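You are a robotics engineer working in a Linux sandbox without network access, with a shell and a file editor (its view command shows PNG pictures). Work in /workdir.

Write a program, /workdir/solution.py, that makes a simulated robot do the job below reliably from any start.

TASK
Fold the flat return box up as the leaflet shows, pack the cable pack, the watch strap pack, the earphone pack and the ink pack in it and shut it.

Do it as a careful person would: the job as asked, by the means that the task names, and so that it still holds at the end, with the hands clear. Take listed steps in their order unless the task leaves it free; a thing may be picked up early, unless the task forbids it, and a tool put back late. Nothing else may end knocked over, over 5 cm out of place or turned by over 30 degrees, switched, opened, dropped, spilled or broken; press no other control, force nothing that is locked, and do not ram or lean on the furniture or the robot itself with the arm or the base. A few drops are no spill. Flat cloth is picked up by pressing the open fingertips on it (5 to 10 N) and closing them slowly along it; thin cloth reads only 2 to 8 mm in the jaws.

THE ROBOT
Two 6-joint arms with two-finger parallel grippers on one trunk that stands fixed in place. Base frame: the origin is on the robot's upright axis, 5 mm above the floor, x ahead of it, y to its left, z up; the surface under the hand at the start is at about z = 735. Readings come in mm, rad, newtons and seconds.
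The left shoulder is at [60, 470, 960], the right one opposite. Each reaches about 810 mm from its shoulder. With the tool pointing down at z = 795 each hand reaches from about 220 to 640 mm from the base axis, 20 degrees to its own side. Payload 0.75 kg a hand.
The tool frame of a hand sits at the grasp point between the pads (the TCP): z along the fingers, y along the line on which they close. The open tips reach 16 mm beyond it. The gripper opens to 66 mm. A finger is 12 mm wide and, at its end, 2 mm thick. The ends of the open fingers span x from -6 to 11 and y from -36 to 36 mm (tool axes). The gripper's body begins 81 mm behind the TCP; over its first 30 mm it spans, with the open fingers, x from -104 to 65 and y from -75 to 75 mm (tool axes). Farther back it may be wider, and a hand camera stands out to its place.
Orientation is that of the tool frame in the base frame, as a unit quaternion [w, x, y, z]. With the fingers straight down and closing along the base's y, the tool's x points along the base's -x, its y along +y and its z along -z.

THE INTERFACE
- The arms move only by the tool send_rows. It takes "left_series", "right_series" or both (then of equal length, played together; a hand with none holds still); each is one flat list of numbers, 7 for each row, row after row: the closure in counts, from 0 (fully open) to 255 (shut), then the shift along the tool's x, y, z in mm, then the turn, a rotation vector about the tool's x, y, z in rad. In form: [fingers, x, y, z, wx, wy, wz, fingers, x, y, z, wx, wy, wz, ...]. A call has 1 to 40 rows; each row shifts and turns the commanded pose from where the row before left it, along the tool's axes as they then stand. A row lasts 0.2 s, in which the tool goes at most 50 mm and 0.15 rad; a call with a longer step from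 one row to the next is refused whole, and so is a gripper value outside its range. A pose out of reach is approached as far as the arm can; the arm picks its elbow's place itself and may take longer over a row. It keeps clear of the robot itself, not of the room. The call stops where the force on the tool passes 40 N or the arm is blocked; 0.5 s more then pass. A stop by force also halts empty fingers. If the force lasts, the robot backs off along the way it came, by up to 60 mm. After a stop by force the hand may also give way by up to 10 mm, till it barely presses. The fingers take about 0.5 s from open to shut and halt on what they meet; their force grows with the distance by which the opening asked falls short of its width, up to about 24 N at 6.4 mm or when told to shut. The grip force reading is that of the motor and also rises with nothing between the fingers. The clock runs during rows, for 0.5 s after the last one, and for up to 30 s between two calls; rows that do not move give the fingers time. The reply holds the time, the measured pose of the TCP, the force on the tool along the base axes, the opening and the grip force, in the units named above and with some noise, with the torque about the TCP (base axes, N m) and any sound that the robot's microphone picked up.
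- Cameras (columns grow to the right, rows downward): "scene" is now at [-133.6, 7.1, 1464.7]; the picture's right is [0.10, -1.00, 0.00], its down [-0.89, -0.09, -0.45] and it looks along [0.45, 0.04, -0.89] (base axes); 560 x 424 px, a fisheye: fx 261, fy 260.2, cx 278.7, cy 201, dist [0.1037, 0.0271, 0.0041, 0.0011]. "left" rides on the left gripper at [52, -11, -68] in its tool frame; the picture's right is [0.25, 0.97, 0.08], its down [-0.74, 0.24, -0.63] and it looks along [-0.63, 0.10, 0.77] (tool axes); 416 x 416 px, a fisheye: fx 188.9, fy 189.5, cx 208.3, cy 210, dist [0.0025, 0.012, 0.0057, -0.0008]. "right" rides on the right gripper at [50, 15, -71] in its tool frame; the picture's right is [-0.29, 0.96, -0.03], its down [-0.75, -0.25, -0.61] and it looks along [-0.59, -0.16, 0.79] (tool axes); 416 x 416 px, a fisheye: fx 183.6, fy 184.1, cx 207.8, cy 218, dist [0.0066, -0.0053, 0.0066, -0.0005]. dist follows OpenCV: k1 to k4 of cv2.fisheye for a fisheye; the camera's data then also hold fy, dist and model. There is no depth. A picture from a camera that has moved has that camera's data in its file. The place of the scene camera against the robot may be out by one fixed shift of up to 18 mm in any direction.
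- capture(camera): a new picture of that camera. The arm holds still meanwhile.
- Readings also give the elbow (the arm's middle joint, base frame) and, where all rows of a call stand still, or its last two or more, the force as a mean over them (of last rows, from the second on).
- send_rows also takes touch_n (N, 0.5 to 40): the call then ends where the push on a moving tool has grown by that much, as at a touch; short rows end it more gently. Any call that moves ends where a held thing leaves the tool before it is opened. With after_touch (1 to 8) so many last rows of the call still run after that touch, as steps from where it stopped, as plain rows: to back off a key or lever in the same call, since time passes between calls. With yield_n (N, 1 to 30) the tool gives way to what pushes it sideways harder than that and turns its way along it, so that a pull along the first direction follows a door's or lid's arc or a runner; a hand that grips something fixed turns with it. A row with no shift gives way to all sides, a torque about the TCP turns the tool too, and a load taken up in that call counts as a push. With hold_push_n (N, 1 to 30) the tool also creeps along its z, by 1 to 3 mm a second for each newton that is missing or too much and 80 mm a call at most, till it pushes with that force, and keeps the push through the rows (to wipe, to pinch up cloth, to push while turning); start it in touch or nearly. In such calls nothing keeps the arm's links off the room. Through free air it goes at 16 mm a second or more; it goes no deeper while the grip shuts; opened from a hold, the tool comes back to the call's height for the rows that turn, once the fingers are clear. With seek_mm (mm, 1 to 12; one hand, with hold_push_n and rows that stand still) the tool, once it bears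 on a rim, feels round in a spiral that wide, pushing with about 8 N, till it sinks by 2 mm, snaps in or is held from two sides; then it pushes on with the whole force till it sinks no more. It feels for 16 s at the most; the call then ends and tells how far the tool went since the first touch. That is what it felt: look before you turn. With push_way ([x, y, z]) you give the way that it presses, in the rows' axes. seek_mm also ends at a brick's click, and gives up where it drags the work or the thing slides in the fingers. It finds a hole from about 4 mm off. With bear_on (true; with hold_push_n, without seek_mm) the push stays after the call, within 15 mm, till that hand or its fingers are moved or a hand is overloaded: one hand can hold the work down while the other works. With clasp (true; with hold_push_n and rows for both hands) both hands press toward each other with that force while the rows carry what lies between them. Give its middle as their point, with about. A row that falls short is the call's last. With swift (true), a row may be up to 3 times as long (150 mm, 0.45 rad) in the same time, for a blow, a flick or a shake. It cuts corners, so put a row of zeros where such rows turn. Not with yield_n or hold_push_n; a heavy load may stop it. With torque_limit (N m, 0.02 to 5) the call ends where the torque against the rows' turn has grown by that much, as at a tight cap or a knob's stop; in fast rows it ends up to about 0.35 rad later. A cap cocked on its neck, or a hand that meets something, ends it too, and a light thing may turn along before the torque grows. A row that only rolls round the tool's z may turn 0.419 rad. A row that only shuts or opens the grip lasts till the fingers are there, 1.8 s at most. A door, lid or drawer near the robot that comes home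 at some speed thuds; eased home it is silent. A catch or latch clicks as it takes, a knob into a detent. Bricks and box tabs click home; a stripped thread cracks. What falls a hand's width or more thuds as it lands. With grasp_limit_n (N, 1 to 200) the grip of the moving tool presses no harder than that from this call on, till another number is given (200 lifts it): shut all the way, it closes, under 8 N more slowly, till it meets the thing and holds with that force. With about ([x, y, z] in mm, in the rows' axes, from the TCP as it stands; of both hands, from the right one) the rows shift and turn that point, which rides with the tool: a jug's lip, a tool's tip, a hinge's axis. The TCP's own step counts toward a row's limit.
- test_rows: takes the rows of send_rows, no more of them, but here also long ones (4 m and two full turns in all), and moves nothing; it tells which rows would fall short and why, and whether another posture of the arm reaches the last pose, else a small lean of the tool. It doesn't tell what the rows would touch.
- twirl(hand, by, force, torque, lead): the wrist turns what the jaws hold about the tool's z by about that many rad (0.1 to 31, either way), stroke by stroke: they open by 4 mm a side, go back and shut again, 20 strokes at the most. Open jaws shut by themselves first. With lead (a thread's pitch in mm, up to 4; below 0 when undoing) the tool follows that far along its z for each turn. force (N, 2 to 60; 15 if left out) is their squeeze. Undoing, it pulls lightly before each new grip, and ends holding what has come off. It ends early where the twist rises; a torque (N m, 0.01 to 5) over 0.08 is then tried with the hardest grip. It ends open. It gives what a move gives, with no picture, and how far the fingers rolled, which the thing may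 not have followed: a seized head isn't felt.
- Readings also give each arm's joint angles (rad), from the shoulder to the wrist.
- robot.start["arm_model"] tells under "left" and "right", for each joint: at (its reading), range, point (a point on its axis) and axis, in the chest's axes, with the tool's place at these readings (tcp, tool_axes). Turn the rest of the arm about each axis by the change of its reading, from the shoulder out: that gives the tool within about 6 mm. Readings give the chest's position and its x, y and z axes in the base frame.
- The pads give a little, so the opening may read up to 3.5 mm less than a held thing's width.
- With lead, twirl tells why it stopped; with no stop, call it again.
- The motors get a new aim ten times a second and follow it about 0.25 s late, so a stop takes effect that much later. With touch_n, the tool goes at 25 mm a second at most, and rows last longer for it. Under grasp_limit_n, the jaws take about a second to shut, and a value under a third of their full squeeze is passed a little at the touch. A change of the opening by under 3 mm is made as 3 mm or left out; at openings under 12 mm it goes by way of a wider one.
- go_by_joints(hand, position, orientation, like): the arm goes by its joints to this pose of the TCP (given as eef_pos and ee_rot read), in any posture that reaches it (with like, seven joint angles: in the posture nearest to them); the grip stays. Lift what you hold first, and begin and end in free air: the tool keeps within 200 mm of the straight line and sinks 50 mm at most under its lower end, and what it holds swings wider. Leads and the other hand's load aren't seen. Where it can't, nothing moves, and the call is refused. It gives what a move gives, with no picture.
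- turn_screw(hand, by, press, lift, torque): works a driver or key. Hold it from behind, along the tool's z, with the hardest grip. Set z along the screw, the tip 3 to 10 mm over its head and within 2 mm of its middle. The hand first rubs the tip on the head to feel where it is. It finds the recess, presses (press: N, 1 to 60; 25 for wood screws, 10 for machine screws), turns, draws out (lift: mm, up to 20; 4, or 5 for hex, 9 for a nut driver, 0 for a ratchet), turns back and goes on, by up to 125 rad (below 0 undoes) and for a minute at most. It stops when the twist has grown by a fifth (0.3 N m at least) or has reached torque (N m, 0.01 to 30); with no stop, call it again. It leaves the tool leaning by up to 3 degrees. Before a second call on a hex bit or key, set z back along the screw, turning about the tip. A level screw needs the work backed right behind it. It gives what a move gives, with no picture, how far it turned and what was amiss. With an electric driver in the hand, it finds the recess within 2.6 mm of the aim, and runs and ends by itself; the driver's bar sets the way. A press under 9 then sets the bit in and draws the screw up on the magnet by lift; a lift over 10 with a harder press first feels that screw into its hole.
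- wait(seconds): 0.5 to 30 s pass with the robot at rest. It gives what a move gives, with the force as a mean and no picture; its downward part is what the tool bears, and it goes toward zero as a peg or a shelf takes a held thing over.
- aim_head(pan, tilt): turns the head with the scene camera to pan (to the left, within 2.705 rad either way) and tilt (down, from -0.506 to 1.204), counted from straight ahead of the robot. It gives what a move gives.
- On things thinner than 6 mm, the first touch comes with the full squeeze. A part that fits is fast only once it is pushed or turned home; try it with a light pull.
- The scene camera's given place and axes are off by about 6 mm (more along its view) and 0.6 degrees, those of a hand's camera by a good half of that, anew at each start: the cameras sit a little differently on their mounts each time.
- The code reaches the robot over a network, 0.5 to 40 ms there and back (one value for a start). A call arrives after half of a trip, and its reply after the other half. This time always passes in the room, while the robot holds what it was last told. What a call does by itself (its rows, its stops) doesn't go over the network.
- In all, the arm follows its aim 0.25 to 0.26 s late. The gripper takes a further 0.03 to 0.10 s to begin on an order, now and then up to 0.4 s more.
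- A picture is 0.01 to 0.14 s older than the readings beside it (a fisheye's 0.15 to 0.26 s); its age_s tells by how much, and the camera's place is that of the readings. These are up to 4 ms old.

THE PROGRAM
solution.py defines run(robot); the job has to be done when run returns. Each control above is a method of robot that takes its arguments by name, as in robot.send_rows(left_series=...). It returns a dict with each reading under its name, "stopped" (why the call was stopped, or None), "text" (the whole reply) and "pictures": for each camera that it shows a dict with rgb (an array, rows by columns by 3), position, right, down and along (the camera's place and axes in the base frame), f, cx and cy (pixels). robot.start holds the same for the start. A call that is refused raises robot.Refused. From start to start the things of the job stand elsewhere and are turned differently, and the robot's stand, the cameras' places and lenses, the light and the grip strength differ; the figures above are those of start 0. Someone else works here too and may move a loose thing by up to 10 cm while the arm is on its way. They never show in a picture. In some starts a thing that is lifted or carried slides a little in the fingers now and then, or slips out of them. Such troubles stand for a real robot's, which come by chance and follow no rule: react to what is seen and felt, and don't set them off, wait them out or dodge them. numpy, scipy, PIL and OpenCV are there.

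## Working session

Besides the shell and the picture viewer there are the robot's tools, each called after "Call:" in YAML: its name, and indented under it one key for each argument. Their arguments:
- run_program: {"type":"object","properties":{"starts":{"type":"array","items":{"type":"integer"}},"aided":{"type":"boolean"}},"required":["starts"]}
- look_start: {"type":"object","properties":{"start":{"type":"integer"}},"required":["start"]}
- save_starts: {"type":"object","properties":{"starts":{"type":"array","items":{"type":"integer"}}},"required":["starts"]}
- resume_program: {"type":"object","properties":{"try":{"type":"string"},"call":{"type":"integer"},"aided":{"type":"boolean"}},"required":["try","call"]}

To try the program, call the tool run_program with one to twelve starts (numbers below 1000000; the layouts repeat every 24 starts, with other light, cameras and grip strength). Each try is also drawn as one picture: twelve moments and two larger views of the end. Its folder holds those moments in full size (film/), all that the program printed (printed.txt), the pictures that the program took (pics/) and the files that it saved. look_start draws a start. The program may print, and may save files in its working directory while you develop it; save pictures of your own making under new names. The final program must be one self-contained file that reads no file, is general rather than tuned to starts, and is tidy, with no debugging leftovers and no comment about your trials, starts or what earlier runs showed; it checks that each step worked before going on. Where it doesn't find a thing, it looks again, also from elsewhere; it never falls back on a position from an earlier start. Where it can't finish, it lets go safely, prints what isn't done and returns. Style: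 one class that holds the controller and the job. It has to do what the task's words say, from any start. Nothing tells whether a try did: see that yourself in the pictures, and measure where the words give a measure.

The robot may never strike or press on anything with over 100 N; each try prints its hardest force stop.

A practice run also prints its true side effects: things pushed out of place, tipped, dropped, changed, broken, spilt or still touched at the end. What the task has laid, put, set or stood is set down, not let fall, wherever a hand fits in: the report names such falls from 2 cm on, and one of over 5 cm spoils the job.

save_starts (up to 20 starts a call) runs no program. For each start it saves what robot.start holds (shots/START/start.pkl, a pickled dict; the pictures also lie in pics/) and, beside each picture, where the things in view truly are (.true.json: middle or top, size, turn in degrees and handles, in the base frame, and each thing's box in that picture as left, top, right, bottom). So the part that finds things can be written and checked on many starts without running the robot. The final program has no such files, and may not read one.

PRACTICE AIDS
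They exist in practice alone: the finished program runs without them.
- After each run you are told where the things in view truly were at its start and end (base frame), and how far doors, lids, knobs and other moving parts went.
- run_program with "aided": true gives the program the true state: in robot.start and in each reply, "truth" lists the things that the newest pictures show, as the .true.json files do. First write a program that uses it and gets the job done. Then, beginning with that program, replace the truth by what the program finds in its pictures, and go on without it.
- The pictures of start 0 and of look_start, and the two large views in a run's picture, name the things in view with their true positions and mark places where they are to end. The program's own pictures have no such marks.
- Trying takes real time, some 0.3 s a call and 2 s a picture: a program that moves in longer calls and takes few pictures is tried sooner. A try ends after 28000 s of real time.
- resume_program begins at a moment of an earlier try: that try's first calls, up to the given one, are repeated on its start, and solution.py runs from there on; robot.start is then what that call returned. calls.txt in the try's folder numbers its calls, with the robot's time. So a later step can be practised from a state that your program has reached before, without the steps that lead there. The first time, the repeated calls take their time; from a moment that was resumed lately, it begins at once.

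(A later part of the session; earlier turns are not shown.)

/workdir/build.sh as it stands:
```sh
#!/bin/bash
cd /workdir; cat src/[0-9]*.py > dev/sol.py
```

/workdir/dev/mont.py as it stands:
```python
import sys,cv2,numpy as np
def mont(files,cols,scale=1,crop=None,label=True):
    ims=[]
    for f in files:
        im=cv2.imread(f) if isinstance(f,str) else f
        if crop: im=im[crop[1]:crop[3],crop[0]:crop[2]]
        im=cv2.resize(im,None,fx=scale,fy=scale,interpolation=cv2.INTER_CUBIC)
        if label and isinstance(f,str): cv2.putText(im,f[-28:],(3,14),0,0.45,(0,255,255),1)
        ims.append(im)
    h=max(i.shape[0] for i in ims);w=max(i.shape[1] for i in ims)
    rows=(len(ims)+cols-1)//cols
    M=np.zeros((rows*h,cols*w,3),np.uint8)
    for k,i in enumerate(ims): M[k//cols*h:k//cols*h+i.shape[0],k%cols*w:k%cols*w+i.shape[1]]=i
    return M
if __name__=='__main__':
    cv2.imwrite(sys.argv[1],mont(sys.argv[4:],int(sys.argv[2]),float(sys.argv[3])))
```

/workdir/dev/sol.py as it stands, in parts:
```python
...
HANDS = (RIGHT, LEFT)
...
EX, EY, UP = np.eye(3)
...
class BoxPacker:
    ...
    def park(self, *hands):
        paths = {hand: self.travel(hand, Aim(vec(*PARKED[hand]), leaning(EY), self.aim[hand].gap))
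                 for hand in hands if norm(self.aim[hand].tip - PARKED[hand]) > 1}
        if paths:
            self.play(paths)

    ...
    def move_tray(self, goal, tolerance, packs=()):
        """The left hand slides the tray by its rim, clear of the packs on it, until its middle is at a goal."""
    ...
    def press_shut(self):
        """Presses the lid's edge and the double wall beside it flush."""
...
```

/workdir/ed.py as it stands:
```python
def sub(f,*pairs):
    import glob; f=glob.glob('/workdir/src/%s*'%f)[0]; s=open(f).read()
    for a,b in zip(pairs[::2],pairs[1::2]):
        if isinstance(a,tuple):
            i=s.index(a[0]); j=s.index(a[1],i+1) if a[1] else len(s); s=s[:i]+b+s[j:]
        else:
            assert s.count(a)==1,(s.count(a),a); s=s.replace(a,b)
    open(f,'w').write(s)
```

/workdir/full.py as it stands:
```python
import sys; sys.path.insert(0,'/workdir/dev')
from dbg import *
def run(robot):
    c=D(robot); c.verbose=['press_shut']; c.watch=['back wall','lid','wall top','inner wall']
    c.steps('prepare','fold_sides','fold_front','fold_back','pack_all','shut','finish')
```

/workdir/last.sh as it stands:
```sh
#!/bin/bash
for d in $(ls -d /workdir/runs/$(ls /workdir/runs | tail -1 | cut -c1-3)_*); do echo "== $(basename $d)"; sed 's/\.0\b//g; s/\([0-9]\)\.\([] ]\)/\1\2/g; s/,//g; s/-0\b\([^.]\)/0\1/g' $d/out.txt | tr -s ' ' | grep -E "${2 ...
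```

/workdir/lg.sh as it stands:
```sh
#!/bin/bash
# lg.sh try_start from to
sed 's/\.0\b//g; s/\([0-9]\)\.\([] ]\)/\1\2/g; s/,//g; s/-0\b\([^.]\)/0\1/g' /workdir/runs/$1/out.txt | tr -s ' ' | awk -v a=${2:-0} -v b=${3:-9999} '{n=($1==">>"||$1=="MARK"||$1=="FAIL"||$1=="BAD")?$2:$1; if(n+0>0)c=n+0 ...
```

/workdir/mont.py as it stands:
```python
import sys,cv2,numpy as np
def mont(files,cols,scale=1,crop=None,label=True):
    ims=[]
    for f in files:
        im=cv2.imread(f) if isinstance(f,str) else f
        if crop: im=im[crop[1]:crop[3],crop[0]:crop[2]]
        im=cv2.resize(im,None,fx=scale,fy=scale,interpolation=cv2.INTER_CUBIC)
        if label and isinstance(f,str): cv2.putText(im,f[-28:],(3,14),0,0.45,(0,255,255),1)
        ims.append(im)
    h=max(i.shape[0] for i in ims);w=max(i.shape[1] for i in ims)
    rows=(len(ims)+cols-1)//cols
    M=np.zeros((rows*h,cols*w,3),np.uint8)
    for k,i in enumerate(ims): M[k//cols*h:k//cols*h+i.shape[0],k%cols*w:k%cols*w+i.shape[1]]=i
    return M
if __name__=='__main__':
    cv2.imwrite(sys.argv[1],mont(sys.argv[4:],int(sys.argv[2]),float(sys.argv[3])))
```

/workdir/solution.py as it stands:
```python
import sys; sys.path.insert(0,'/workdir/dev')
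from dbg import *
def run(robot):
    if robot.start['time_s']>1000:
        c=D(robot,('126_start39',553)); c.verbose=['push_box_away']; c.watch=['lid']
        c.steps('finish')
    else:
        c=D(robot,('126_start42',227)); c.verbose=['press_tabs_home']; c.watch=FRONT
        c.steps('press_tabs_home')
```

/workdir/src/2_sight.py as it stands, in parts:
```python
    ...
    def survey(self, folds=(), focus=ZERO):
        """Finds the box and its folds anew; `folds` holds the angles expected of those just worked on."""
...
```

Call:
resume_program:
  try: "126_start39"
  call: 553
  aided: true

```text
start 39: the program ran to its end; ended at 1220 s after 18 calls; force stops 1, the hardest at 43 N; side effects: none; picture: runs/135_start39/film.png
truly, at the start (base frame, mm): flat return box middle [514.0, -287.0, 733.0], turned 164.0 degrees; cable pack middle [388.0, 28.0, 744.0], turned -94.0 degrees; flat return box inside top [514.0, -289.0, 734.0], turned 164.0 degrees; watch strap pack middle [411.0, -47.0, 744.0], turned 36.0 degrees; earphone pack middle [528.0, -51.0, 744.0], turned -101.0 degrees; ink pack middle [496.0, 40.0, 745.0], turned -151.0 degrees; flat return box back wall middle [488.0, -375.0, 733.0], turned to -0.0 degrees (shut 90.0, open 0.0); flat return box right back ear middle [384.0, -343.0, 733.0], turned to 0.0 degrees (shut 90.0, open 0.0); flat return box right side middle [409.0, -256.0, 733.0], turned to 0.0 degrees (shut 90.0, open 0.0); flat return box lid middle [463.0, -458.0, 733.0], turned to 0.0 degrees (shut 90.0, open 0.0); goods tray middle [468.0, -9.0, 737.0], turned 96.0 degrees; flat return box right lid wing middle [368.0, -433.0, 733.0], turned to 0.0 degrees (shut 90.0, open 0.0); flat return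 box left back ear middle [593.0, -405.0, 733.0], turned to 0.0 degrees (shut 90.0, open 0.0); flat return box left side middle [619.0, -318.0, 733.0], turned to 0.0 degrees (shut 90.0, open 0.0); flat return box left lid wing middle [557.0, -489.0, 733.0], turned to 0.0 degrees (shut 90.0, open 0.0); flat return box front wall middle [540.0, -199.0, 733.0], turned to -0.0 degrees (shut 90.0, open 0.0)
truly, at the end (base frame, mm): flat return box middle [424.0, -310.0, 733.0], turned -122.0 degrees; cable pack middle [469.0, -293.0, 743.0], turned -31.0 degrees; flat return box inside top [425.0, -311.0, 734.0], turned -122.0 degrees; watch strap pack middle [387.0, -325.0, 743.0], turned 147.0 degrees; earphone pack middle [426.0, -362.0, 744.0], turned -33.0 degrees; ink pack middle [425.0, -257.0, 744.0], turned -30.0 degrees; flat return box right lid wing middle [384.0, -381.0, 764.0], turned to 93.8 degrees (shut 90.0, open 0.0); flat return box right side middle [378.0, -384.0, 755.0], turned to 89.6 degrees (shut 90.0, open 0.0); flat return box right back ear middle [447.0, -397.0, 755.0], turned to 89.3 degrees (shut 90.0, open 0.0); flat return box right front ear middle [337.0, -325.0, 755.0], turned to 89.6 degrees (shut 90.0, open 0.0); flat return box lid middle [430.0, -314.0, 781.0], turned to 90.1 degrees (shut 90.0, open 0.0); flat return box wall top middle [368.0, -276.0, 778.0], turned to 91.1 degrees (shut 90.0, open 0.0); flat return box lid flap middle [375.0, -280.0, 766.0], turned to 88.8 degrees (shut 90.0, open 0.0); flat return box back wall middle [483.0, -348.0, 755.0], turned to 87.0 degrees (shut 90.0, open 0.0); flat return box inner wall middle [371.0, -278.0, 755.0], turned to 88.0 degrees (shut 90.0, open 0.0); flat return box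 front wall middle [365.0, -274.0, 755.0], turned to 89.4 degrees (shut 90.0, open 0.0)
truly, parts that move: flat return box back wall turns from 90 (shut) to 0 (open) degrees: -0 at the start, -0.9 to 90.6 on the way, 87 at the end; flat return box right back ear turns from 90 (shut) to 0 (open) degrees: 0 at the start, -28.4 to 152.5 on the way, 89.3 at the end; flat return box right side turns from 90 (shut) to 0 (open) degrees: 0 at the start, 0 to 146.7 on the way, 89.6 at the end; flat return box lid turns from 90 (shut) to 0 (open) degrees: 0 at the start, -1.4 to 92.9 on the way, 90.1 at the end; flat return box right lid wing turns from 90 (shut) to 0 (open) degrees: 0 at the start, 0 to 172 on the way, 93.8 at the end; flat return box left back ear turns from 90 (shut) to 0 (open) degrees: 0 at the start, -19.4 to 153.6 on the way, 89.3 at the end; flat return box left side turns from 90 (shut) to 0 (open) degrees: 0 at the start, 0 to 144.6 on the way, 89.6 at the end; flat return box left lid wing turns from 90 (shut) to 0 (open) degrees: 0 at the start, 0 to 172 on the way, 92.3 at the end
```

```bash
cd /workdir && ./last.sh 70 | cut -c1-170
```

```text
== 135_start39
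 554 send r [ -1.1 -95.3 16.9] e [-1 2 -5] g 66.1 0 F [-1 0 1] lid93
 557 send r [-23.1 122.5 28.6] e [-5 2 7] g 66.1 0 F [-3 -2 -2] lid90
559 1192s [ 429 -312 -122] e -1 1 0 121/2 wt=85(91) iw=95(88) lid=87(90)
MARK 571 finish 1219
TIGHT None
```

```bash
cd /workdir && cat > e1.py <<'E'
from ed import sub
sub(5,'''            self.survey({"lid": 91})
''','''            self.survey()
''','''        self.move_tray(self.tray, 22)
        require''','''        self.press_shut()
        self.move_tray(self.tray, 22)
        self.survey({"lid": 91}, 130 * EY)
        self.park(*HANDS)
        require''')
E
python e1.py && ./build.sh; cp full.py solution.py; sed -i "s/c.verbose=\['press_shut'\]; c.watch=\[.*\]/c.verbose=['pinch_up']; c.watch=['left side','right side','inner wall']/" solution.py; cat solution.py
```

```text
import sys; sys.path.insert(0,'/workdir/dev')
from dbg import *
def run(robot):
    c=D(robot); c.verbose=['pinch_up']; c.watch=['left side','right side','inner wall']
    c.steps('prepare','fold_sides','fold_front','fold_back','pack_all','shut','finish')
```

Call:
run_program:
  starts: [44,45,46,47,48,49,50,55]
  aided: true

```text
start 44: the program ran to its end; ended at 1262 s after 589 calls; force stops 0; side effects: none; picture: runs/136_start44/film.png
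truly, at the start (base frame, mm): flat return box middle [358.0, -400.0, 732.0], turned -163.0 degrees; cable pack middle [387.0, 53.0, 743.0], turned -94.0 degrees; flat return box inside top [359.0, -402.0, 734.0], turned -163.0 degrees; watch strap pack middle [454.0, 55.0, 743.0], turned 179.0 degrees; earphone pack middle [350.0, -51.0, 744.0], turned 62.0 degrees; ink pack middle [420.0, -100.0, 743.0], turned 18.0 degrees; flat return box left side middle [463.0, -369.0, 732.0], turned to 0.0 degrees (shut 90.0, open 0.0); flat return box front wall middle [332.0, -312.0, 732.0], turned to -0.0 degrees (shut 90.0, open 0.0); flat return box left front ear middle [435.0, -278.0, 732.0], turned to -0.0 degrees (shut 90.0, open 0.0); flat return box wall top middle [324.0, -288.0, 732.0], turned to -0.0 degrees (shut 90.0, open 0.0); flat return box back wall middle [385.0, -488.0, 732.0], turned to -0.0 degrees (shut 90.0, open 0.0); flat return box left back ear middle [489.0, -456.0, 732.0], turned to 0.0 degrees (shut 90.0, open 0.0); flat return box inner wall middle [317.0, -263.0, 732.0], turned to 0.0 degrees (shut 90.0, open 0.0); goods tray middle [396.0, -20.0, 737.0], turned -14.0 degrees; flat return box right side middle [254.0, -432.0, 732.0], turned to 0.0 degrees (shut 90.0, open 0.0); flat return box right front ear middle [227.0, -342.0, 732.0], turned to -0.0 degrees (shut 90.0, open 0.0)
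truly, at the end (base frame, mm): flat return box middle [432.0, -303.0, 732.0], turned -123.0 degrees; cable pack middle [475.0, -287.0, 743.0], turned -32.0 degrees; flat return box inside top [433.0, -304.0, 734.0], turned -123.0 degrees; ink pack middle [435.0, -249.0, 743.0], turned 148.0 degrees; flat return box right lid wing middle [391.0, -372.0, 764.0], turned to 95.8 degrees (shut 90.0, open 0.0); flat return box right side middle [384.0, -375.0, 755.0], turned to 89.3 degrees (shut 90.0, open 0.0); flat return box lid middle [438.0, -307.0, 781.0], turned to 90.0 degrees (shut 90.0, open 0.0); flat return box wall top middle [377.0, -266.0, 778.0], turned to 85.2 degrees (shut 90.0, open 0.0); flat return box lid flap middle [384.0, -271.0, 766.0], turned to 88.9 degrees (shut 90.0, open 0.0); flat return box back wall middle [491.0, -341.0, 755.0], turned to 86.9 degrees (shut 90.0, open 0.0); flat return box inner wall middle [380.0, -268.0, 756.0], turned to 93.9 degrees (shut 90.0, open 0.0); flat return box front wall middle [374.0, -265.0, 755.0], turned to 89.4 degrees (shut 90.0, open 0.0); flat return box left back ear middle [521.0, -288.0, 755.0], turned to 89.3 degrees (shut 90.0, open 0.0); flat return box left lid wing middle [480.0, -237.0, 764.0], turned to 92.6 degrees (shut 90.0, open 0.0); flat return box left side middle [480.0, -230.0, 755.0], turned to 89.3 degrees (shut 90.0, open 0.0); goods tray middle [399.0, -16.0, 737.0], turned -15.0 degrees
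truly, parts that move: flat return box left side turns from 90 (shut) to 0 (open) degrees: 0 at the start, 0 to 142.9 on the way, 89.3 at the end; flat return box front wall turns from 90 (shut) to 0 (open) degrees: -0 at the start, -0 to 90.7 on the way, 89.4 at the end; flat return box left front ear turns from 90 (shut) to 0 (open) degrees: -0 at the start, -14.1 to 153.4 on the way, 89.6 at the end; flat return box wall top turns from 90 (shut) to 0 (open) degrees: -0 at the start, -0 to 87 on the way, 85.2 at the end; flat return box back wall turns from 90 (shut) to 0 (open) degrees: -0 at the start, -2.1 to 90.6 on the way, 86.9 at the end; flat return box left back ear turns from 90 (shut) to 0 (open) degrees: 0 at the start, -14.4 to 154.1 on the way, 89.3 at the end; flat return box inner wall turns from 90 (shut) to 0 (open) degrees: 0 at the start, 0 to 123.7 on the way, 93.9 at the end; flat return box right side turns from 90 (shut) to 0 (open) degrees: 0 at the start, 0 to 143.3 on the way, 89.3 at the end

start 45: the program ran to its end; ended at 1204 s after 575 calls; force stops 0; side effects: none; picture: runs/136_start45/film.png
truly, at the start (base frame, mm): flat return box middle [418.0, -274.0, 743.0], turned 161.0 degrees; cable pack middle [472.0, 74.0, 755.0], turned -81.0 degrees; flat return box inside top [418.0, -276.0, 745.0], turned 161.0 degrees; watch strap pack middle [464.0, -9.0, 754.0], turned 164.0 degrees; earphone pack middle [342.0, 79.0, 755.0], turned 80.0 degrees; ink pack middle [369.0, 12.0, 754.0], turned -174.0 degrees; flat return box right side middle [315.0, -238.0, 743.0], turned to 0.0 degrees (shut 90.0, open 0.0); flat return box front wall middle [448.0, -188.0, 743.0], turned to -0.0 degrees (shut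 90.0, open 0.0); flat return box back wall middle [388.0, -361.0, 743.0], turned to -0.0 degrees (shut 90.0, open 0.0); flat return box wall top middle [457.0, -163.0, 743.0], turned to -0.0 degrees (shut 90.0, open 0.0); flat return box right front ear middle [346.0, -149.0, 743.0], turned to -0.0 degrees (shut 90.0, open 0.0); flat return box right back ear middle [285.0, -325.0, 743.0], turned to 0.0 degrees (shut 90.0, open 0.0); flat return box inner wall middle [465.0, -139.0, 743.0], turned to 0.0 degrees (shut 90.0, open 0.0); flat return box left side middle [521.0, -310.0, 743.0], turned to 0.0 degrees (shut 90.0, open 0.0); goods tray middle [417.0, 41.0, 747.0], turned -89.0 degrees; flat return box left front ear middle [552.0, -221.0, 743.0], turned to -0.0 degrees (shut 90.0, open 0.0)
truly, at the end (base frame, mm): flat return box middle [429.0, -296.0, 743.0], turned -122.0 degrees; cable pack middle [467.0, -284.0, 754.0], turned -32.0 degrees; flat return box inside top [430.0, -297.0, 745.0], turned -122.0 degrees; earphone pack middle [424.0, -352.0, 754.0], turned 145.0 degrees; ink pack middle [430.0, -238.0, 754.0], turned -28.0 degrees; flat return box right lid wing middle [389.0, -365.0, 775.0], turned to 95.9 degrees (shut 90.0, open 0.0); flat return box right side middle [382.0, -369.0, 766.0], turned to 89.5 degrees (shut 90.0, open 0.0); flat return box right back ear middle [451.0, -383.0, 766.0], turned to 89.3 degrees (shut 90.0, open 0.0); flat return box lid middle [435.0, -300.0, 791.0], turned to 90.3 degrees (shut 90.0, open 0.0); flat return box wall top middle [373.0, -260.0, 788.0], turned to 90.0 degrees (shut 90.0, open 0.0); flat return box lid flap middle [380.0, -265.0, 776.0], turned to 88.7 degrees (shut 90.0, open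 0.0); flat return box back wall middle [488.0, -333.0, 766.0], turned to 87.0 degrees (shut 90.0, open 0.0); flat return box inner wall middle [376.0, -262.0, 766.0], turned to 89.1 degrees (shut 90.0, open 0.0); flat return box front wall middle [370.0, -258.0, 766.0], turned to 89.3 degrees (shut 90.0, open 0.0); flat return box left back ear middle [517.0, -279.0, 766.0], turned to 89.3 degrees (shut 90.0, open 0.0); flat return box left lid wing middle [475.0, -229.0, 774.0], turned to 93.4 degrees (shut 90.0, open 0.0)
truly, parts that move: flat return box right side turns from 90 (shut) to 0 (open) degrees: 0 at the start, 0 to 148.3 on the way, 89.5 at the end; flat return box front wall turns from 90 (shut) to 0 (open) degrees: -0 at the start, -0.1 to 90.7 on the way, 89.3 at the end; flat return box back wall turns from 90 (shut) to 0 (open) degrees: -0 at the start, -1.2 to 90.6 on the way, 87 at the end; flat return box wall top turns from 90 (shut) to 0 (open) degrees: -0 at the start, -0 to 92.3 on the way, 90 at the end; flat return box right front ear turns from 90 (shut) to 0 (open) degrees: -0 at the start, -27.9 to 153.9 on the way, 89.6 at the end; flat return box right back ear turns from 90 (shut) to 0 (open) degrees: 0 at the start, -28.6 to 152.2 on the way, 89.3 at the end; flat return box inner wall turns from 90 (shut) to 0 (open) degrees: 0 at the start, -0.2 to 127.3 on the way, 89.1 at the end; flat return box left side turns from 90 (shut) to 0 (open) degrees: 0 at the start, 0 to 147.9 on the way, 89.7 at the end

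start 46: the program ran to its end; ended at 1212 s after 571 calls; force stops 0; side effects: none; picture: runs/136_start46/film.png
truly, at the start (base frame, mm): flat return box middle [407.0, -302.0, 734.0], turned -66.0 degrees; cable pack middle [433.0, 28.0, 746.0], turned 129.0 degrees; flat return box inside top [408.0, -302.0, 736.0], turned -66.0 degrees; watch strap pack middle [437.0, -52.0, 745.0], turned 100.0 degrees; earphone pack middle [305.0, 40.0, 746.0], turned -170.0 degrees; ink pack middle [308.0, -36.0, 746.0], turned 85.0 degrees; flat return box right side middle [450.0, -402.0, 734.0], turned to 0.0 degrees (shut 90.0, open 0.0); flat return box back wall middle [491.0, -266.0, 734.0], turned to -0.0 degrees (shut 90.0, open 0.0); flat return box right back ear middle [534.0, -366.0, 734.0], turned to 0.0 degrees (shut 90.0, open 0.0); flat return box front wall middle [323.0, -339.0, 734.0], turned to -0.0 degrees (shut 90.0, open 0.0); goods tray middle [368.0, -8.0, 739.0], turned -90.0 degrees; flat return box right front ear middle [364.0, -440.0, 734.0], turned to -0.0 degrees (shut 90.0, open 0.0); flat return box wall top middle [299.0, -349.0, 734.0], turned to -0.0 degrees (shut 90.0, open 0.0); flat return box left side middle [363.0, -202.0, 734.0], turned to 0.0 degrees (shut 90.0, open 0.0); flat return box left back ear middle [447.0, -166.0, 734.0], turned to 0.0 degrees (shut 90.0, open 0.0); flat return box inner wall middle [276.0, -360.0, 734.0], turned to 0.0 degrees (shut 90.0, open 0.0)
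truly, at the end (base frame, mm): flat return box middle [427.0, -299.0, 734.0], turned -122.0 degrees; cable pack middle [472.0, -279.0, 745.0], turned 150.0 degrees; flat return box inside top [428.0, -300.0, 736.0], turned -122.0 degrees; watch strap pack middle [384.0, -314.0, 744.0], turned 146.0 degrees; earphone pack middle [426.0, -351.0, 745.0], turned -34.0 degrees; ink pack middle [427.0, -246.0, 746.0], turned 148.0 degrees; flat return box right lid wing middle [387.0, -369.0, 766.0], turned to 94.6 degrees (shut 90.0, open 0.0); flat return box right side middle [381.0, -372.0, 757.0], turned to 89.5 degrees (shut 90.0, open 0.0); flat return box lid middle [433.0, -303.0, 783.0], turned to 89.8 degrees (shut 90.0, open 0.0); flat return box wall top middle [371.0, -264.0, 779.0], turned to 90.1 degrees (shut 90.0, open 0.0); flat return box lid flap middle [378.0, -268.0, 768.0], turned to 89.0 degrees (shut 90.0, open 0.0); flat return box back wall middle [486.0, -337.0, 757.0], turned to 86.9 degrees (shut 90.0, open 0.0); flat return box inner wall middle [374.0, -266.0, 757.0], turned to 89.0 degrees (shut 90.0, open 0.0); flat return box front wall middle [368.0, -262.0, 757.0], turned to 89.3 degrees (shut 90.0, open 0.0); flat return box left back ear middle [516.0, -283.0, 757.0], turned to 89.3 degrees (shut 90.0, open 0.0); flat return box left lid wing middle [473.0, -234.0, 766.0], turned to 98.1 degrees (shut 90.0, open 0.0)
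truly, parts that move: flat return box right side turns from 90 (shut) to 0 (open) degrees: 0 at the start, 0 to 146.3 on the way, 89.5 at the end; flat return box back wall turns from 90 (shut) to 0 (open) degrees: -0 at the start, -1.2 to 90.6 on the way, 86.9 at the end; flat return box right back ear turns from 90 (shut) to 0 (open) degrees: 0 at the start, -23.7 to 153.4 on the way, 89.3 at the end; flat return box front wall turns from 90 (shut) to 0 (open) degrees: -0 at the start, -0 to 90.7 on the way, 89.3 at the end; flat return box right front ear turns from 90 (shut) to 0 (open) degrees: -0 at the start, -23.3 to 152.6 on the way, 89.6 at the end; flat return box wall top turns from 90 (shut) to 0 (open) degrees: -0 at the start, -1.3 to 92.5 on the way, 90.1 at the end; flat return box left side turns from 90 (shut) to 0 (open) degrees: 0 at the start, 0 to 143.6 on the way, 89.5 at the end; flat return box left back ear turns from 90 (shut) to 0 (open) degrees: 0 at the start, -16.9 to 153.2 on the way, 89.3 at the end

start 47: the program ran to its end; ended at 1181 s after 557 calls; force stops 0; side effects: none; picture: runs/136_start47/film.png
truly, at the start (base frame, mm): flat return box middle [487.0, -244.0, 747.0], turned -121.0 degrees; cable pack middle [463.0, 113.0, 758.0], turned -91.0 degrees; flat return box inside top [489.0, -245.0, 748.0], turned -121.0 degrees; watch strap pack middle [491.0, 43.0, 758.0], turned 2.0 degrees; earphone pack middle [346.0, 125.0, 759.0], turned -72.0 degrees; ink pack middle [347.0, 35.0, 758.0], turned 109.0 degrees; goods tray middle [419.0, 83.0, 751.0], turned -91.0 degrees; flat return box wall top middle [386.0, -183.0, 747.0], turned to -0.0 degrees (shut 90.0, open 0.0); flat return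 box inner wall middle [365.0, -170.0, 747.0], turned to 0.0 degrees (shut 90.0, open 0.0); flat return box front wall middle [408.0, -197.0, 747.0], turned to -0.0 degrees (shut 90.0, open 0.0); flat return box right front ear middle [350.0, -289.0, 747.0], turned to -0.0 degrees (shut 90.0, open 0.0); flat return box left front ear middle [463.0, -102.0, 747.0], turned to -0.0 degrees (shut 90.0, open 0.0); flat return box right side middle [431.0, -338.0, 747.0], turned to 0.0 degrees (shut 90.0, open 0.0); flat return box left side middle [543.0, -151.0, 747.0], turned to 0.0 degrees (shut 90.0, open 0.0); flat return box back wall middle [566.0, -291.0, 747.0], turned to -0.0 degrees (shut 90.0, open 0.0); flat return box right back ear middle [509.0, -384.0, 747.0], turned to 0.0 degrees (shut 90.0, open 0.0)
truly, at the end (base frame, mm): flat return box middle [434.0, -313.0, 747.0], turned -123.0 degrees; cable pack middle [481.0, -295.0, 758.0], turned -32.0 degrees; flat return box inside top [435.0, -314.0, 748.0], turned -123.0 degrees; earphone pack middle [431.0, -362.0, 759.0], turned -35.0 degrees; ink pack middle [436.0, -262.0, 758.0], turned 149.0 degrees; flat return box right lid wing middle [394.0, -383.0, 776.0], turned to 95.8 degrees (shut 90.0, open 0.0); flat return box right side middle [387.0, -386.0, 770.0], turned to 89.4 degrees (shut 90.0, open 0.0); flat return box right back ear middle [456.0, -400.0, 770.0], turned to 89.3 degrees (shut 90.0, open 0.0); flat return box lid middle [440.0, -317.0, 793.0], turned to 92.0 degrees (shut 90.0, open 0.0); flat return box wall top middle [379.0, -277.0, 792.0], turned to 89.3 degrees (shut 90.0, open 0.0); flat return box lid flap middle [386.0, -282.0, 776.0], turned to 87.3 degrees (shut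 90.0, open 0.0); flat return box back wall middle [493.0, -351.0, 770.0], turned to 87.1 degrees (shut 90.0, open 0.0); flat return box inner wall middle [382.0, -279.0, 770.0], turned to 89.8 degrees (shut 90.0, open 0.0); flat return box front wall middle [376.0, -275.0, 770.0], turned to 89.3 degrees (shut 90.0, open 0.0); goods tray middle [406.0, 80.0, 751.0], turned -93.0 degrees; flat return box left back ear middle [523.0, -298.0, 770.0], turned to 89.3 degrees (shut 90.0, open 0.0)
truly, parts that move: flat return box wall top turns from 90 (shut) to 0 (open) degrees: -0 at the start, -0.4 to 91.3 on the way, 89.3 at the end; flat return box inner wall turns from 90 (shut) to 0 (open) degrees: 0 at the start, -0.2 to 126.6 on the way, 89.8 at the end; flat return box front wall turns from 90 (shut) to 0 (open) degrees: -0 at the start, -0.1 to 90.7 on the way, 89.3 at the end; flat return box right front ear turns from 90 (shut) to 0 (open) degrees: -0 at the start, -27.8 to 153.2 on the way, 89.6 at the end; flat return box left front ear turns from 90 (shut) to 0 (open) degrees: -0 at the start, -21.4 to 152.2 on the way, 89.6 at the end; flat return box right side turns from 90 (shut) to 0 (open) degrees: 0 at the start, 0 to 148 on the way, 89.4 at the end; flat return box left side turns from 90 (shut) to 0 (open) degrees: 0 at the start, 0 to 145.6 on the way, 89.4 at the end; flat return box back wall turns from 90 (shut) to 0 (open) degrees: -0 at the start, -0.9 to 90.6 on the way, 87.1 at the end

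start 48: the program ran to its end; ended at 513 s after 241 calls; force stops 3, the hardest at 47 N; side effects: flat box lid is still touched; picture: runs/136_start48/film.png
truly, at the start (base frame, mm): flat return box middle [328.0, -184.0, 737.0], turned -73.0 degrees; cable pack middle [410.0, 170.0, 748.0], turned -80.0 degrees; flat return box inside top [330.0, -183.0, 738.0], turned -73.0 degrees; watch strap pack middle [404.0, 101.0, 747.0], turned -84.0 degrees; earphone pack middle [311.0, 173.0, 749.0], turned -91.0 degrees; ink pack middle [325.0, 89.0, 749.0], turned 40.0 degrees; flat return box back wall middle [416.0, -157.0, 737.0], turned to -0.0 degrees (shut 90.0, open 0.0); goods tray middle [362.0, 147.0, 741.0], turned -86.0 degrees; flat return box right back ear middle [447.0, -261.0, 737.0], turned to 0.0 degrees (shut 90.0, open 0.0); flat return box right side middle [360.0, -288.0, 737.0], turned to 0.0 degrees (shut 90.0, open 0.0); flat return box left back ear middle [384.0, -53.0, 737.0], turned to 0.0 degrees (shut 90.0, open 0.0); flat return box left side middle [297.0, -79.0, 737.0], turned to 0.0 degrees (shut 90.0, open 0.0); flat return box lid middle [499.0, -132.0, 737.0], turned to 0.0 degrees (shut 90.0, open 0.0); flat return box front wall middle [241.0, -210.0, 737.0], turned to -0.0 degrees (shut 90.0, open 0.0); flat return box right lid wing middle [530.0, -225.0, 737.0], turned to 0.0 degrees (shut 90.0, open 0.0); flat return box wall top middle [216.0, -218.0, 737.0], turned to -0.0 degrees (shut 90.0, open 0.0)
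truly, at the end (base frame, mm): flat return box middle [360.0, -304.0, 737.0], turned 10.0 degrees; cable pack middle [410.0, 170.0, 748.0], turned -80.0 degrees; flat return box inside top [360.0, -303.0, 738.0], turned 10.0 degrees; watch strap pack middle [404.0, 101.0, 747.0], turned -84.0 degrees; earphone pack middle [311.0, 173.0, 749.0], turned -91.0 degrees; ink pack middle [325.0, 89.0, 749.0], turned 40.0 degrees; flat return box lid middle [329.0, -129.0, 737.0], turned to 0.2 degrees (shut 90.0, open 0.0); flat return box back wall middle [344.0, -214.0, 737.0], turned to -0.2 degrees (shut 90.0, open 0.0); flat return box left lid wing middle [232.0, -143.0, 737.0], turned to 0.1 degrees (shut 90.0, open 0.0); flat return box inner wall middle [373.0, -380.0, 793.0], turned to 32.0 degrees (shut 90.0, open 0.0); flat return box left back ear middle [253.0, -231.0, 759.0], turned to -11.1 degrees (shut 90.0, open 0.0); flat return box left front ear middle [313.0, -380.0, 761.0], turned to 88.4 degrees (shut 90.0, open 0.0); flat return box lid flap middle [315.0, -48.0, 737.0], turned to 0.0 degrees (shut 90.0, open 0.0); flat return box wall top middle [376.0, -398.0, 776.0], turned to 57.3 degrees (shut 90.0, open 0.0); flat return box left side middle [274.0, -319.0, 760.0], turned to 87.5 degrees (shut 90.0, open 0.0); flat return box right lid wing middle [426.0, -109.0, 737.0], turned to 0.1 degrees (shut 90.0, open 0.0)
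truly, parts that move: flat return box back wall turns from 90 (shut) to 0 (open) degrees: -0 at the start, -0.5 to 4 on the way, -0.2 at the end; flat return box right back ear turns from 90 (shut) to 0 (open) degrees: 0 at the start, -27.8 to 0.1 on the way, -13.2 at the end; flat return box right side turns from 90 (shut) to 0 (open) degrees: 0 at the start, 0 to 148 on the way, 89.9 at the end; flat return box left back ear turns from 90 (shut) to 0 (open) degrees: 0 at the start, -24.8 to 0.2 on the way, -11.1 at the end; flat return box left side turns from 90 (shut) to 0 (open) degrees: 0 at the start, 0 to 146.6 on the way, 87.5 at the end; flat return box lid turns from 90 (shut) to 0 (open) degrees: 0 at the start, 0 to 4.4 on the way, 0.2 at the end; flat return box front wall turns from 90 (shut) to 0 (open) degrees: -0 at the start, -0.1 to 90.5 on the way, 52.1 at the end; flat return box right lid wing turns from 90 (shut) to 0 (open) degrees: 0 at the start, 0 to 0.1 on the way, 0.1 at the end

start 49: the program ran to its end; ended at 1215 s after 579 calls; force stops 0; side effects: none; picture: runs/136_start49/film.png
truly, at the start (base frame, mm): flat return box middle [343.0, -191.0, 744.0], turned -106.0 degrees; cable pack middle [370.0, 58.0, 756.0], turned -146.0 degrees; flat return box inside top [345.0, -192.0, 745.0], turned -106.0 degrees; watch strap pack middle [375.0, 141.0, 756.0], turned -53.0 degrees; earphone pack middle [481.0, 36.0, 756.0], turned -149.0 degrees; ink pack middle [484.0, 135.0, 756.0], turned -168.0 degrees; goods tray middle [422.0, 88.0, 748.0], turned 82.0 degrees; flat return box left front ear middle [282.0, -61.0, 744.0], turned to -0.0 degrees (shut 90.0, open 0.0); flat return box front wall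 middle [255.0, -166.0, 744.0], turned to -0.0 degrees (shut 90.0, open 0.0); flat return box left side middle [373.0, -86.0, 744.0], turned to 0.0 degrees (shut 90.0, open 0.0); flat return box wall top middle [230.0, -159.0, 744.0], turned to -0.0 degrees (shut 90.0, open 0.0); flat return box inner wall middle [205.0, -153.0, 744.0], turned to -0.0 degrees (shut 90.0, open 0.0); flat return box right side middle [314.0, -296.0, 744.0], turned to 0.0 degrees (shut 90.0, open 0.0); flat return box right front ear middle [223.0, -271.0, 744.0], turned to -0.0 degrees (shut 90.0, open 0.0); flat return box back wall middle [432.0, -216.0, 744.0], turned to -0.0 degrees (shut 90.0, open 0.0); flat return box left back ear middle [460.0, -111.0, 744.0], turned to 0.0 degrees (shut 90.0, open 0.0)
truly, at the end (base frame, mm): cable pack middle [479.0, -270.0, 755.0], turned -32.0 degrees; flat return box inside top [436.0, -290.0, 745.0], turned -122.0 degrees; ink pack middle [434.0, -237.0, 755.0], turned -29.0 degrees; flat return box right lid wing middle [394.0, -360.0, 777.0], turned to 94.0 degrees (shut 90.0, open 0.0); flat return box right side middle [388.0, -362.0, 767.0], turned to 89.9 degrees (shut 90.0, open 0.0); flat return box lid middle [441.0, -293.0, 793.0], turned to 89.1 degrees (shut 90.0, open 0.0); flat return box wall top middle [378.0, -254.0, 789.0], turned to 88.4 degrees (shut 90.0, open 0.0); flat return box lid flap middle [386.0, -258.0, 780.0], turned to 89.5 degrees (shut 90.0, open 0.0); flat return box inner wall middle [382.0, -256.0, 767.0], turned to 90.7 degrees (shut 90.0, open 0.0); flat return box front wall middle [376.0, -252.0, 767.0], turned to 89.3 degrees (shut 90.0, open 0.0); goods tray middle [417.0, 87.0, 748.0],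 turned 82.0 degrees; flat return box left back ear middle [523.0, -273.0, 767.0], turned to 89.3 degrees (shut 90.0, open 0.0); flat return box left lid wing middle [480.0, -224.0, 777.0], turned to 95.7 degrees (shut 90.0, open 0.0); flat return box left side middle [481.0, -216.0, 767.0], turned to 89.4 degrees (shut 90.0, open 0.0)
truly, parts that move: flat return box left front ear turns from 90 (shut) to 0 (open) degrees: -0 at the start, -23.6 to 152.9 on the way, 89.6 at the end; flat return box front wall turns from 90 (shut) to 0 (open) degrees: -0 at the start, -0.1 to 90.7 on the way, 89.3 at the end; flat return box left side turns from 90 (shut) to 0 (open) degrees: 0 at the start, 0 to 144.4 on the way, 89.4 at the end; flat return box wall top turns from 90 (shut) to 0 (open) degrees: -0 at the start, -0 to 90.9 on the way, 88.4 at the end; flat return box inner wall turns from 90 (shut) to 0 (open) degrees: -0 at the start, -0.2 to 126 on the way, 90.7 at the end; flat return box right side turns from 90 (shut) to 0 (open) degrees: 0 at the start, 0 to 147 on the way, 89.9 at the end; flat return box right front ear turns from 90 (shut) to 0 (open) degrees: -0 at the start, -29.7 to 152.9 on the way, 89.6 at the end; flat return box back wall turns from 90 (shut) to 0 (open) degrees: -0 at the start, -1.4 to 90.6 on the way, 86.9 at the end

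start 50: the program ran to its end; ended at 1220 s after 597 calls; force stops 0; side effects: none; picture: runs/136_start50/film.png
truly, at the start (base frame, mm): flat return box middle [451.0, -268.0, 745.0], turned -133.0 degrees; cable pack middle [393.0, -22.0, 756.0], turned -171.0 degrees; flat return box inside top [452.0, -269.0, 747.0], turned -133.0 degrees; watch strap pack middle [329.0, 12.0, 756.0], turned 2.0 degrees; earphone pack middle [486.0, 44.0, 758.0], turned 75.0 degrees; ink pack middle [422.0, 102.0, 757.0], turned 129.0 degrees; flat return box front wall middle [383.0, -206.0, 745.0], turned to -0.0 degrees (shut 90.0, open 0.0); flat return box wall top middle [364.0, -189.0, 745.0], turned to -0.0 degrees (shut 90.0, open 0.0); flat return box inner wall middle [346.0, -171.0, 745.0], turned to 0.0 degrees (shut 90.0, open 0.0); flat return box right front ear middle [308.0, -285.0, 745.0], turned to -0.0 degrees (shut 90.0, open 0.0); flat return box right side middle [377.0, -349.0, 745.0], turned to 0.0 degrees (shut 90.0, open 0.0); flat return box left front ear middle [455.0, -124.0, 745.0], turned to -0.0 degrees (shut 90.0, open 0.0); goods tray middle [404.0, 31.0, 750.0], turned 125.0 degrees; flat return box left side middle [525.0, -188.0, 745.0], turned to 0.0 degrees (shut 90.0, open 0.0); flat return box back wall middle [519.0, -330.0, 745.0], turned to -0.0 degrees (shut 90.0, open 0.0); flat return box right back ear middle [445.0, -410.0, 745.0], turned to 0.0 degrees (shut 90.0, open 0.0)
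truly, at the end (base frame, mm): flat return box middle [437.0, -322.0, 745.0], turned -122.0 degrees; flat return box inside top [438.0, -323.0, 747.0], turned -122.0 degrees; ink pack middle [438.0, -270.0, 756.0], turned 150.0 degrees; flat return box right lid wing middle [397.0, -393.0, 778.0], turned to 94.3 degrees (shut 90.0, open 0.0); flat return box right side middle [391.0, -396.0, 768.0], turned to 89.3 degrees (shut 90.0, open 0.0); flat return box lid middle [443.0, -326.0, 795.0], turned to 89.4 degrees (shut 90.0, open 0.0); flat return box wall top middle [381.0, -287.0, 791.0], turned to 84.6 degrees (shut 90.0, open 0.0); flat return box lid flap middle [388.0, -292.0, 781.0], turned to 89.3 degrees (shut 90.0, open 0.0); flat return box inner wall middle [384.0, -289.0, 769.0], turned to 94.5 degrees (shut 90.0, open 0.0); flat return box front wall middle [378.0, -285.0, 768.0], turned to 89.4 degrees (shut 90.0, open 0.0); flat return box left side middle [483.0, -249.0, 768.0], turned to 89.3 degrees (shut 90.0, open 0.0); goods tray middle [404.0, 33.0, 750.0], turned 125.0 degrees; red t-shirt middle [664.0, 283.0, 781.0], its own corners (two of the hem, then the upper outer ends) [[596.0, 290.0, 750.0], [657.0, 284.0, 750.0], [697.0, 193.0, 750.0], [607.0, 346.0, 749.0]], the middle of its top edge [766.0, 259.0, 750.0], 19% lying open; returns basket middle [672.0, 275.0, 778.0], turned -90.0 degrees
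truly, parts that move: flat return box front wall turns from 90 (shut) to 0 (open) degrees: -0 at the start, -0.1 to 90.7 on the way, 89.4 at the end; flat return box wall top turns from 90 (shut) to 0 (open) degrees: -0 at the start, -0 to 86.7 on the way, 84.6 at the end; flat return box inner wall turns from 90 (shut) to 0 (open) degrees: 0 at the start, -0.2 to 125.4 on the way, 94.5 at the end; flat return box right front ear turns from 90 (shut) to 0 (open) degrees: -0 at the start, -19 to 152.7 on the way, 89.6 at the end; flat return box right side turns from 90 (shut) to 0 (open) degrees: 0 at the start, 0 to 144.5 on the way, 89.3 at the end; flat return box left front ear turns from 90 (shut) to 0 (open) degrees: -0 at the start, -18.9 to 153.2 on the way, 89.6 at the end; flat return box left side turns from 90 (shut) to 0 (open) degrees: 0 at the start, 0 to 144.6 on the way, 89.3 at the end; flat return box back wall turns from 90 (shut) to 0 (open) degrees: -0 at the start, -0.8 to 90.6 on the way, 86.9 at the end

start 55: the program ran to its end; ended at 1359 s after 671 calls; force stops 0; side effects: none; picture: runs/136_start55/film.png
truly, at the start (base frame, mm): flat return box middle [479.0, -287.0, 745.0], turned 165.0 degrees; cable pack middle [437.0, 9.0, 757.0], turned -157.0 degrees; flat return box inside top [479.0, -289.0, 747.0], turned 165.0 degrees; watch strap pack middle [438.0, 94.0, 757.0], turned -55.0 degrees; earphone pack middle [544.0, 22.0, 758.0], turned 133.0 degrees; ink pack middle [533.0, 102.0, 758.0], turned 10.0 degrees; flat return box right front ear middle [398.0, -168.0, 745.0], turned to -0.0 degrees (shut 90.0, open 0.0); flat return box right side middle [374.0, -259.0, 745.0], turned to 0.0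 degrees (shut 90.0, open 0.0); goods tray middle [484.0, 44.0, 750.0], turned 95.0 degrees; flat return box front wall middle [502.0, -198.0, 745.0], turned to -0.0 degrees (shut 90.0, open 0.0); flat return box wall top middle [509.0, -173.0, 745.0], turned to -0.0 degrees (shut 90.0, open 0.0); flat return box inner wall middle [515.0, -148.0, 745.0], turned to 0.0 degrees (shut 90.0, open 0.0); flat return box right back ear middle [351.0, -348.0, 745.0], turned to 0.0 degrees (shut 90.0, open 0.0); flat return box back wall middle [456.0, -376.0, 745.0], turned to -0.0 degrees (shut 90.0, open 0.0); flat return box left front ear middle [609.0, -223.0, 745.0], turned to -0.0 degrees (shut 90.0, open 0.0); flat return box right lid wing middle [338.0, -437.0, 745.0], turned to 0.0 degrees (shut 90.0, open 0.0)
truly, at the end (base frame, mm): flat return box middle [429.0, -324.0, 745.0], turned -123.0 degrees; cable pack middle [471.0, -302.0, 756.0], turned -30.0 degrees; flat return box inside top [431.0, -325.0, 747.0], turned -123.0 degrees; earphone pack middle [423.0, -379.0, 757.0], turned 143.0 degrees; ink pack middle [428.0, -273.0, 757.0], turned 149.0 degrees; flat return box right lid wing middle [389.0, -394.0, 776.0], turned to 95.5 degrees (shut 90.0, open 0.0); flat return box right side middle [383.0, -397.0, 768.0], turned to 89.5 degrees (shut 90.0, open 0.0); flat return box right back ear middle [452.0, -411.0, 768.0], turned to 89.3 degrees (shut 90.0, open 0.0); flat return box lid middle [436.0, -328.0, 792.0], turned to 91.1 degrees (shut 90.0, open 0.0); flat return box wall top middle [374.0, -288.0, 790.0], turned to 89.3 degrees (shut 90.0, open 0.0); flat return box lid flap middle [381.0, -293.0, 776.0], turned to 88.1 degrees (shut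 90.0, open 0.0); flat return box inner wall middle [377.0, -290.0, 768.0], turned to 89.8 degrees (shut 90.0, open 0.0); flat return box back wall middle [489.0, -362.0, 768.0], turned to 87.0 degrees (shut 90.0, open 0.0); flat return box front wall middle [371.0, -286.0, 768.0], turned to 89.3 degrees (shut 90.0, open 0.0); flat return box left back ear middle [518.0, -308.0, 768.0], turned to 89.3 degrees (shut 90.0, open 0.0); flat return box left lid wing middle [477.0, -257.0, 776.0], turned to 89.9 degrees (shut 90.0, open 0.0)
truly, parts that move: flat return box right front ear turns from 90 (shut) to 0 (open) degrees: -0 at the start, -24.1 to 153.3 on the way, 89.6 at the end; flat return box right side turns from 90 (shut) to 0 (open) degrees: 0 at the start, 0 to 146.5 on the way, 89.5 at the end; flat return box front wall turns from 90 (shut) to 0 (open) degrees: -0 at the start, -0.1 to 90.7 on the way, 89.3 at the end; flat return box wall top turns from 90 (shut) to 0 (open) degrees: -0 at the start, -0 to 91.6 on the way, 89.3 at the end; flat return box inner wall turns from 90 (shut) to 0 (open) degrees: 0 at the start, -0.1 to 124 on the way, 89.8 at the end; flat return box right back ear turns from 90 (shut) to 0 (open) degrees: 0 at the start, -24.6 to 151.9 on the way, 89.3 at the end; flat return box back wall turns from 90 (shut) to 0 (open) degrees: -0 at the start, -0.9 to 90.6 on the way, 87 at the end; flat return box left front ear turns from 90 (shut) to 0 (open) degrees: -0 at the start, -24 to 153.5 on the way, 89.6 at the end
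```

```bash
cd /workdir; ./last.sh 40 'finish|FAIL|BAD|>>|:|TIGHT' | grep -v 'LEFT$\|click click' | cut -c1-200
```

```text
== 136_start44
left side: it slipped from the fingers
MARK 589 finish 1261
TIGHT None
== 136_start45
left side: it slipped from the fingers
MARK 575 finish 1203
TIGHT None
== 136_start46
right side: it slipped from the fingers
MARK 571 finish 1212
TIGHT None
== 136_start47
MARK 557 finish 1181
TIGHT None
== 136_start48
 >> 198 send stopped in row 7 (right hand): the force on the tool passed its limit at 44 N (the readings are from after the stop)
front wall: a hand ran into something
 >> 218 send stopped in row 5 (right hand): the force on the tool passed its limit at 47 N (the readings are from after the stop)
front wall: a hand ran into something
 >> 236 send stopped in row 6 (right hand): the force on the tool passed its limit at 43 N (the readings are from after the stop)
front wall: a hand ran into something
FAIL 241 RuntimeError("the front wall doesn't stay folded") [('steps' 77) ('fold_front' 1212) ('bend' 927) ('require' 254)]
TIGHT None
== 136_start49
left side: it slipped from the fingers
left side: it slipped from the fingers
 BAD 276 survey 68/32
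MARK 579 finish 1214
TIGHT None
== 136_start50
earphone pack: it isn't in the fingers
MARK 597 finish 1220
TIGHT None
== 136_start55
left side: it slipped from the fingers
left side: it slipped from the fingers
 BAD 638 survey 24/0
MARK 671 finish 1359
TIGHT None
```

```bash
cd /workdir && ./lg.sh 136_start48 160 245 | grep -v ' send r' | cut -c1-170; ls runs/136_start48/p0{19,2}*.jpg | tr '\n' ' '; for s in 44 45 46 47 49 50 55; do ./lg.sh 136_start$s 100 330 | grep -E 'fw=.*iw=[345]' | head -1; done; python mont.py v/a.png 3 0.7 runs/136_start48/p019*_right.jpg runs/136_start48/p020*_right.jpg
```

```text
170 364s [ 361 -302 9] e -1 1 0 114/0 iw=13 lfe=85(90)
180 387s [ 362 -304 9] e 0 -1 0 196/1 fw=37 wt=0(10) iw=14(2) lfe=85(90)
192 409s [ 362 -305 9] e -1 -2 0 172/0 fw=36 wt=0(31) iw=42(11) lfe=85(90)
 >> 198 send stopped in row 7 (right hand): the force on the tool passed its limit at 44 N (the readings are from after the stop)
front wall: a hand ran into something
203 431s [ 362 -302 10] e -2 1 0 174/0 fw=52(51) wt=38(55) iw=46(30)
211 450s [ 363 -303 10] e 0 1 0 183/0 fw=55 wt=38 iw=41(30)
 >> 218 send stopped in row 5 (right hand): the force on the tool passed its limit at 47 N (the readings are from after the stop)
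front wall: a hand ran into something
223 472s [ 363 -302 10] e -1 1 0 170/1 fw=56 wt=38(57) iw=49(32)
231 492s [ 364 -304 10] e 0 0 0 179/0 fw=57 wt=38 iw=47(32)
 >> 236 send stopped in row 6 (right hand): the force on the tool passed its limit at 43 N (the readings are from after the stop)
front wall: a hand ran into something
241 513s [ 364 -303 10] e -1 1 0 170/0 fw=55 wt=38(57) iw=50(32)
FAIL 241 RuntimeError("the front wall doesn't stay folded") [('steps' 77) ('fold_front' 1212) ('bend' 927) ('require' 254)]
TIGHT None
runs/136_start48/p0192_right.jpg runs/136_start48/p0203_right.jpg runs/136_start48/p0211_right.jpg runs/136_start48/p0223_right.jpg runs/136_start48/p0231_right.jpg runs/136_start48/p0241_right.jpg 234 522s [ 359 -303 9] e -1 -1 0 160/0 fw=38 wt=0(8) iw=43(34)
216 461s [ 361 -304 9] e -1 0 0 147/0 fw=35 wt=0(6) iw=43(37)
212 457s [ 363 -306 10] e -1 0 0 157/0 fw=34 iw=42(41)
197 431s [ 366 -306 10] e -1 1 0 135/1 fw=36 wt=0(5) iw=42(37)
227 476s [ 365 -308 10] e -1 -2 0 174/0 fw=38 wt=0(7) iw=42(36)
198 415s [ 365 -305 9] e 0 0 0 175/0 fw=35 wt=0(6) iw=43(36)
230 493s [ 370 -311 8] e 0 -1 0 159/0 fw=38 wt=0(10) iw=45(35)
```

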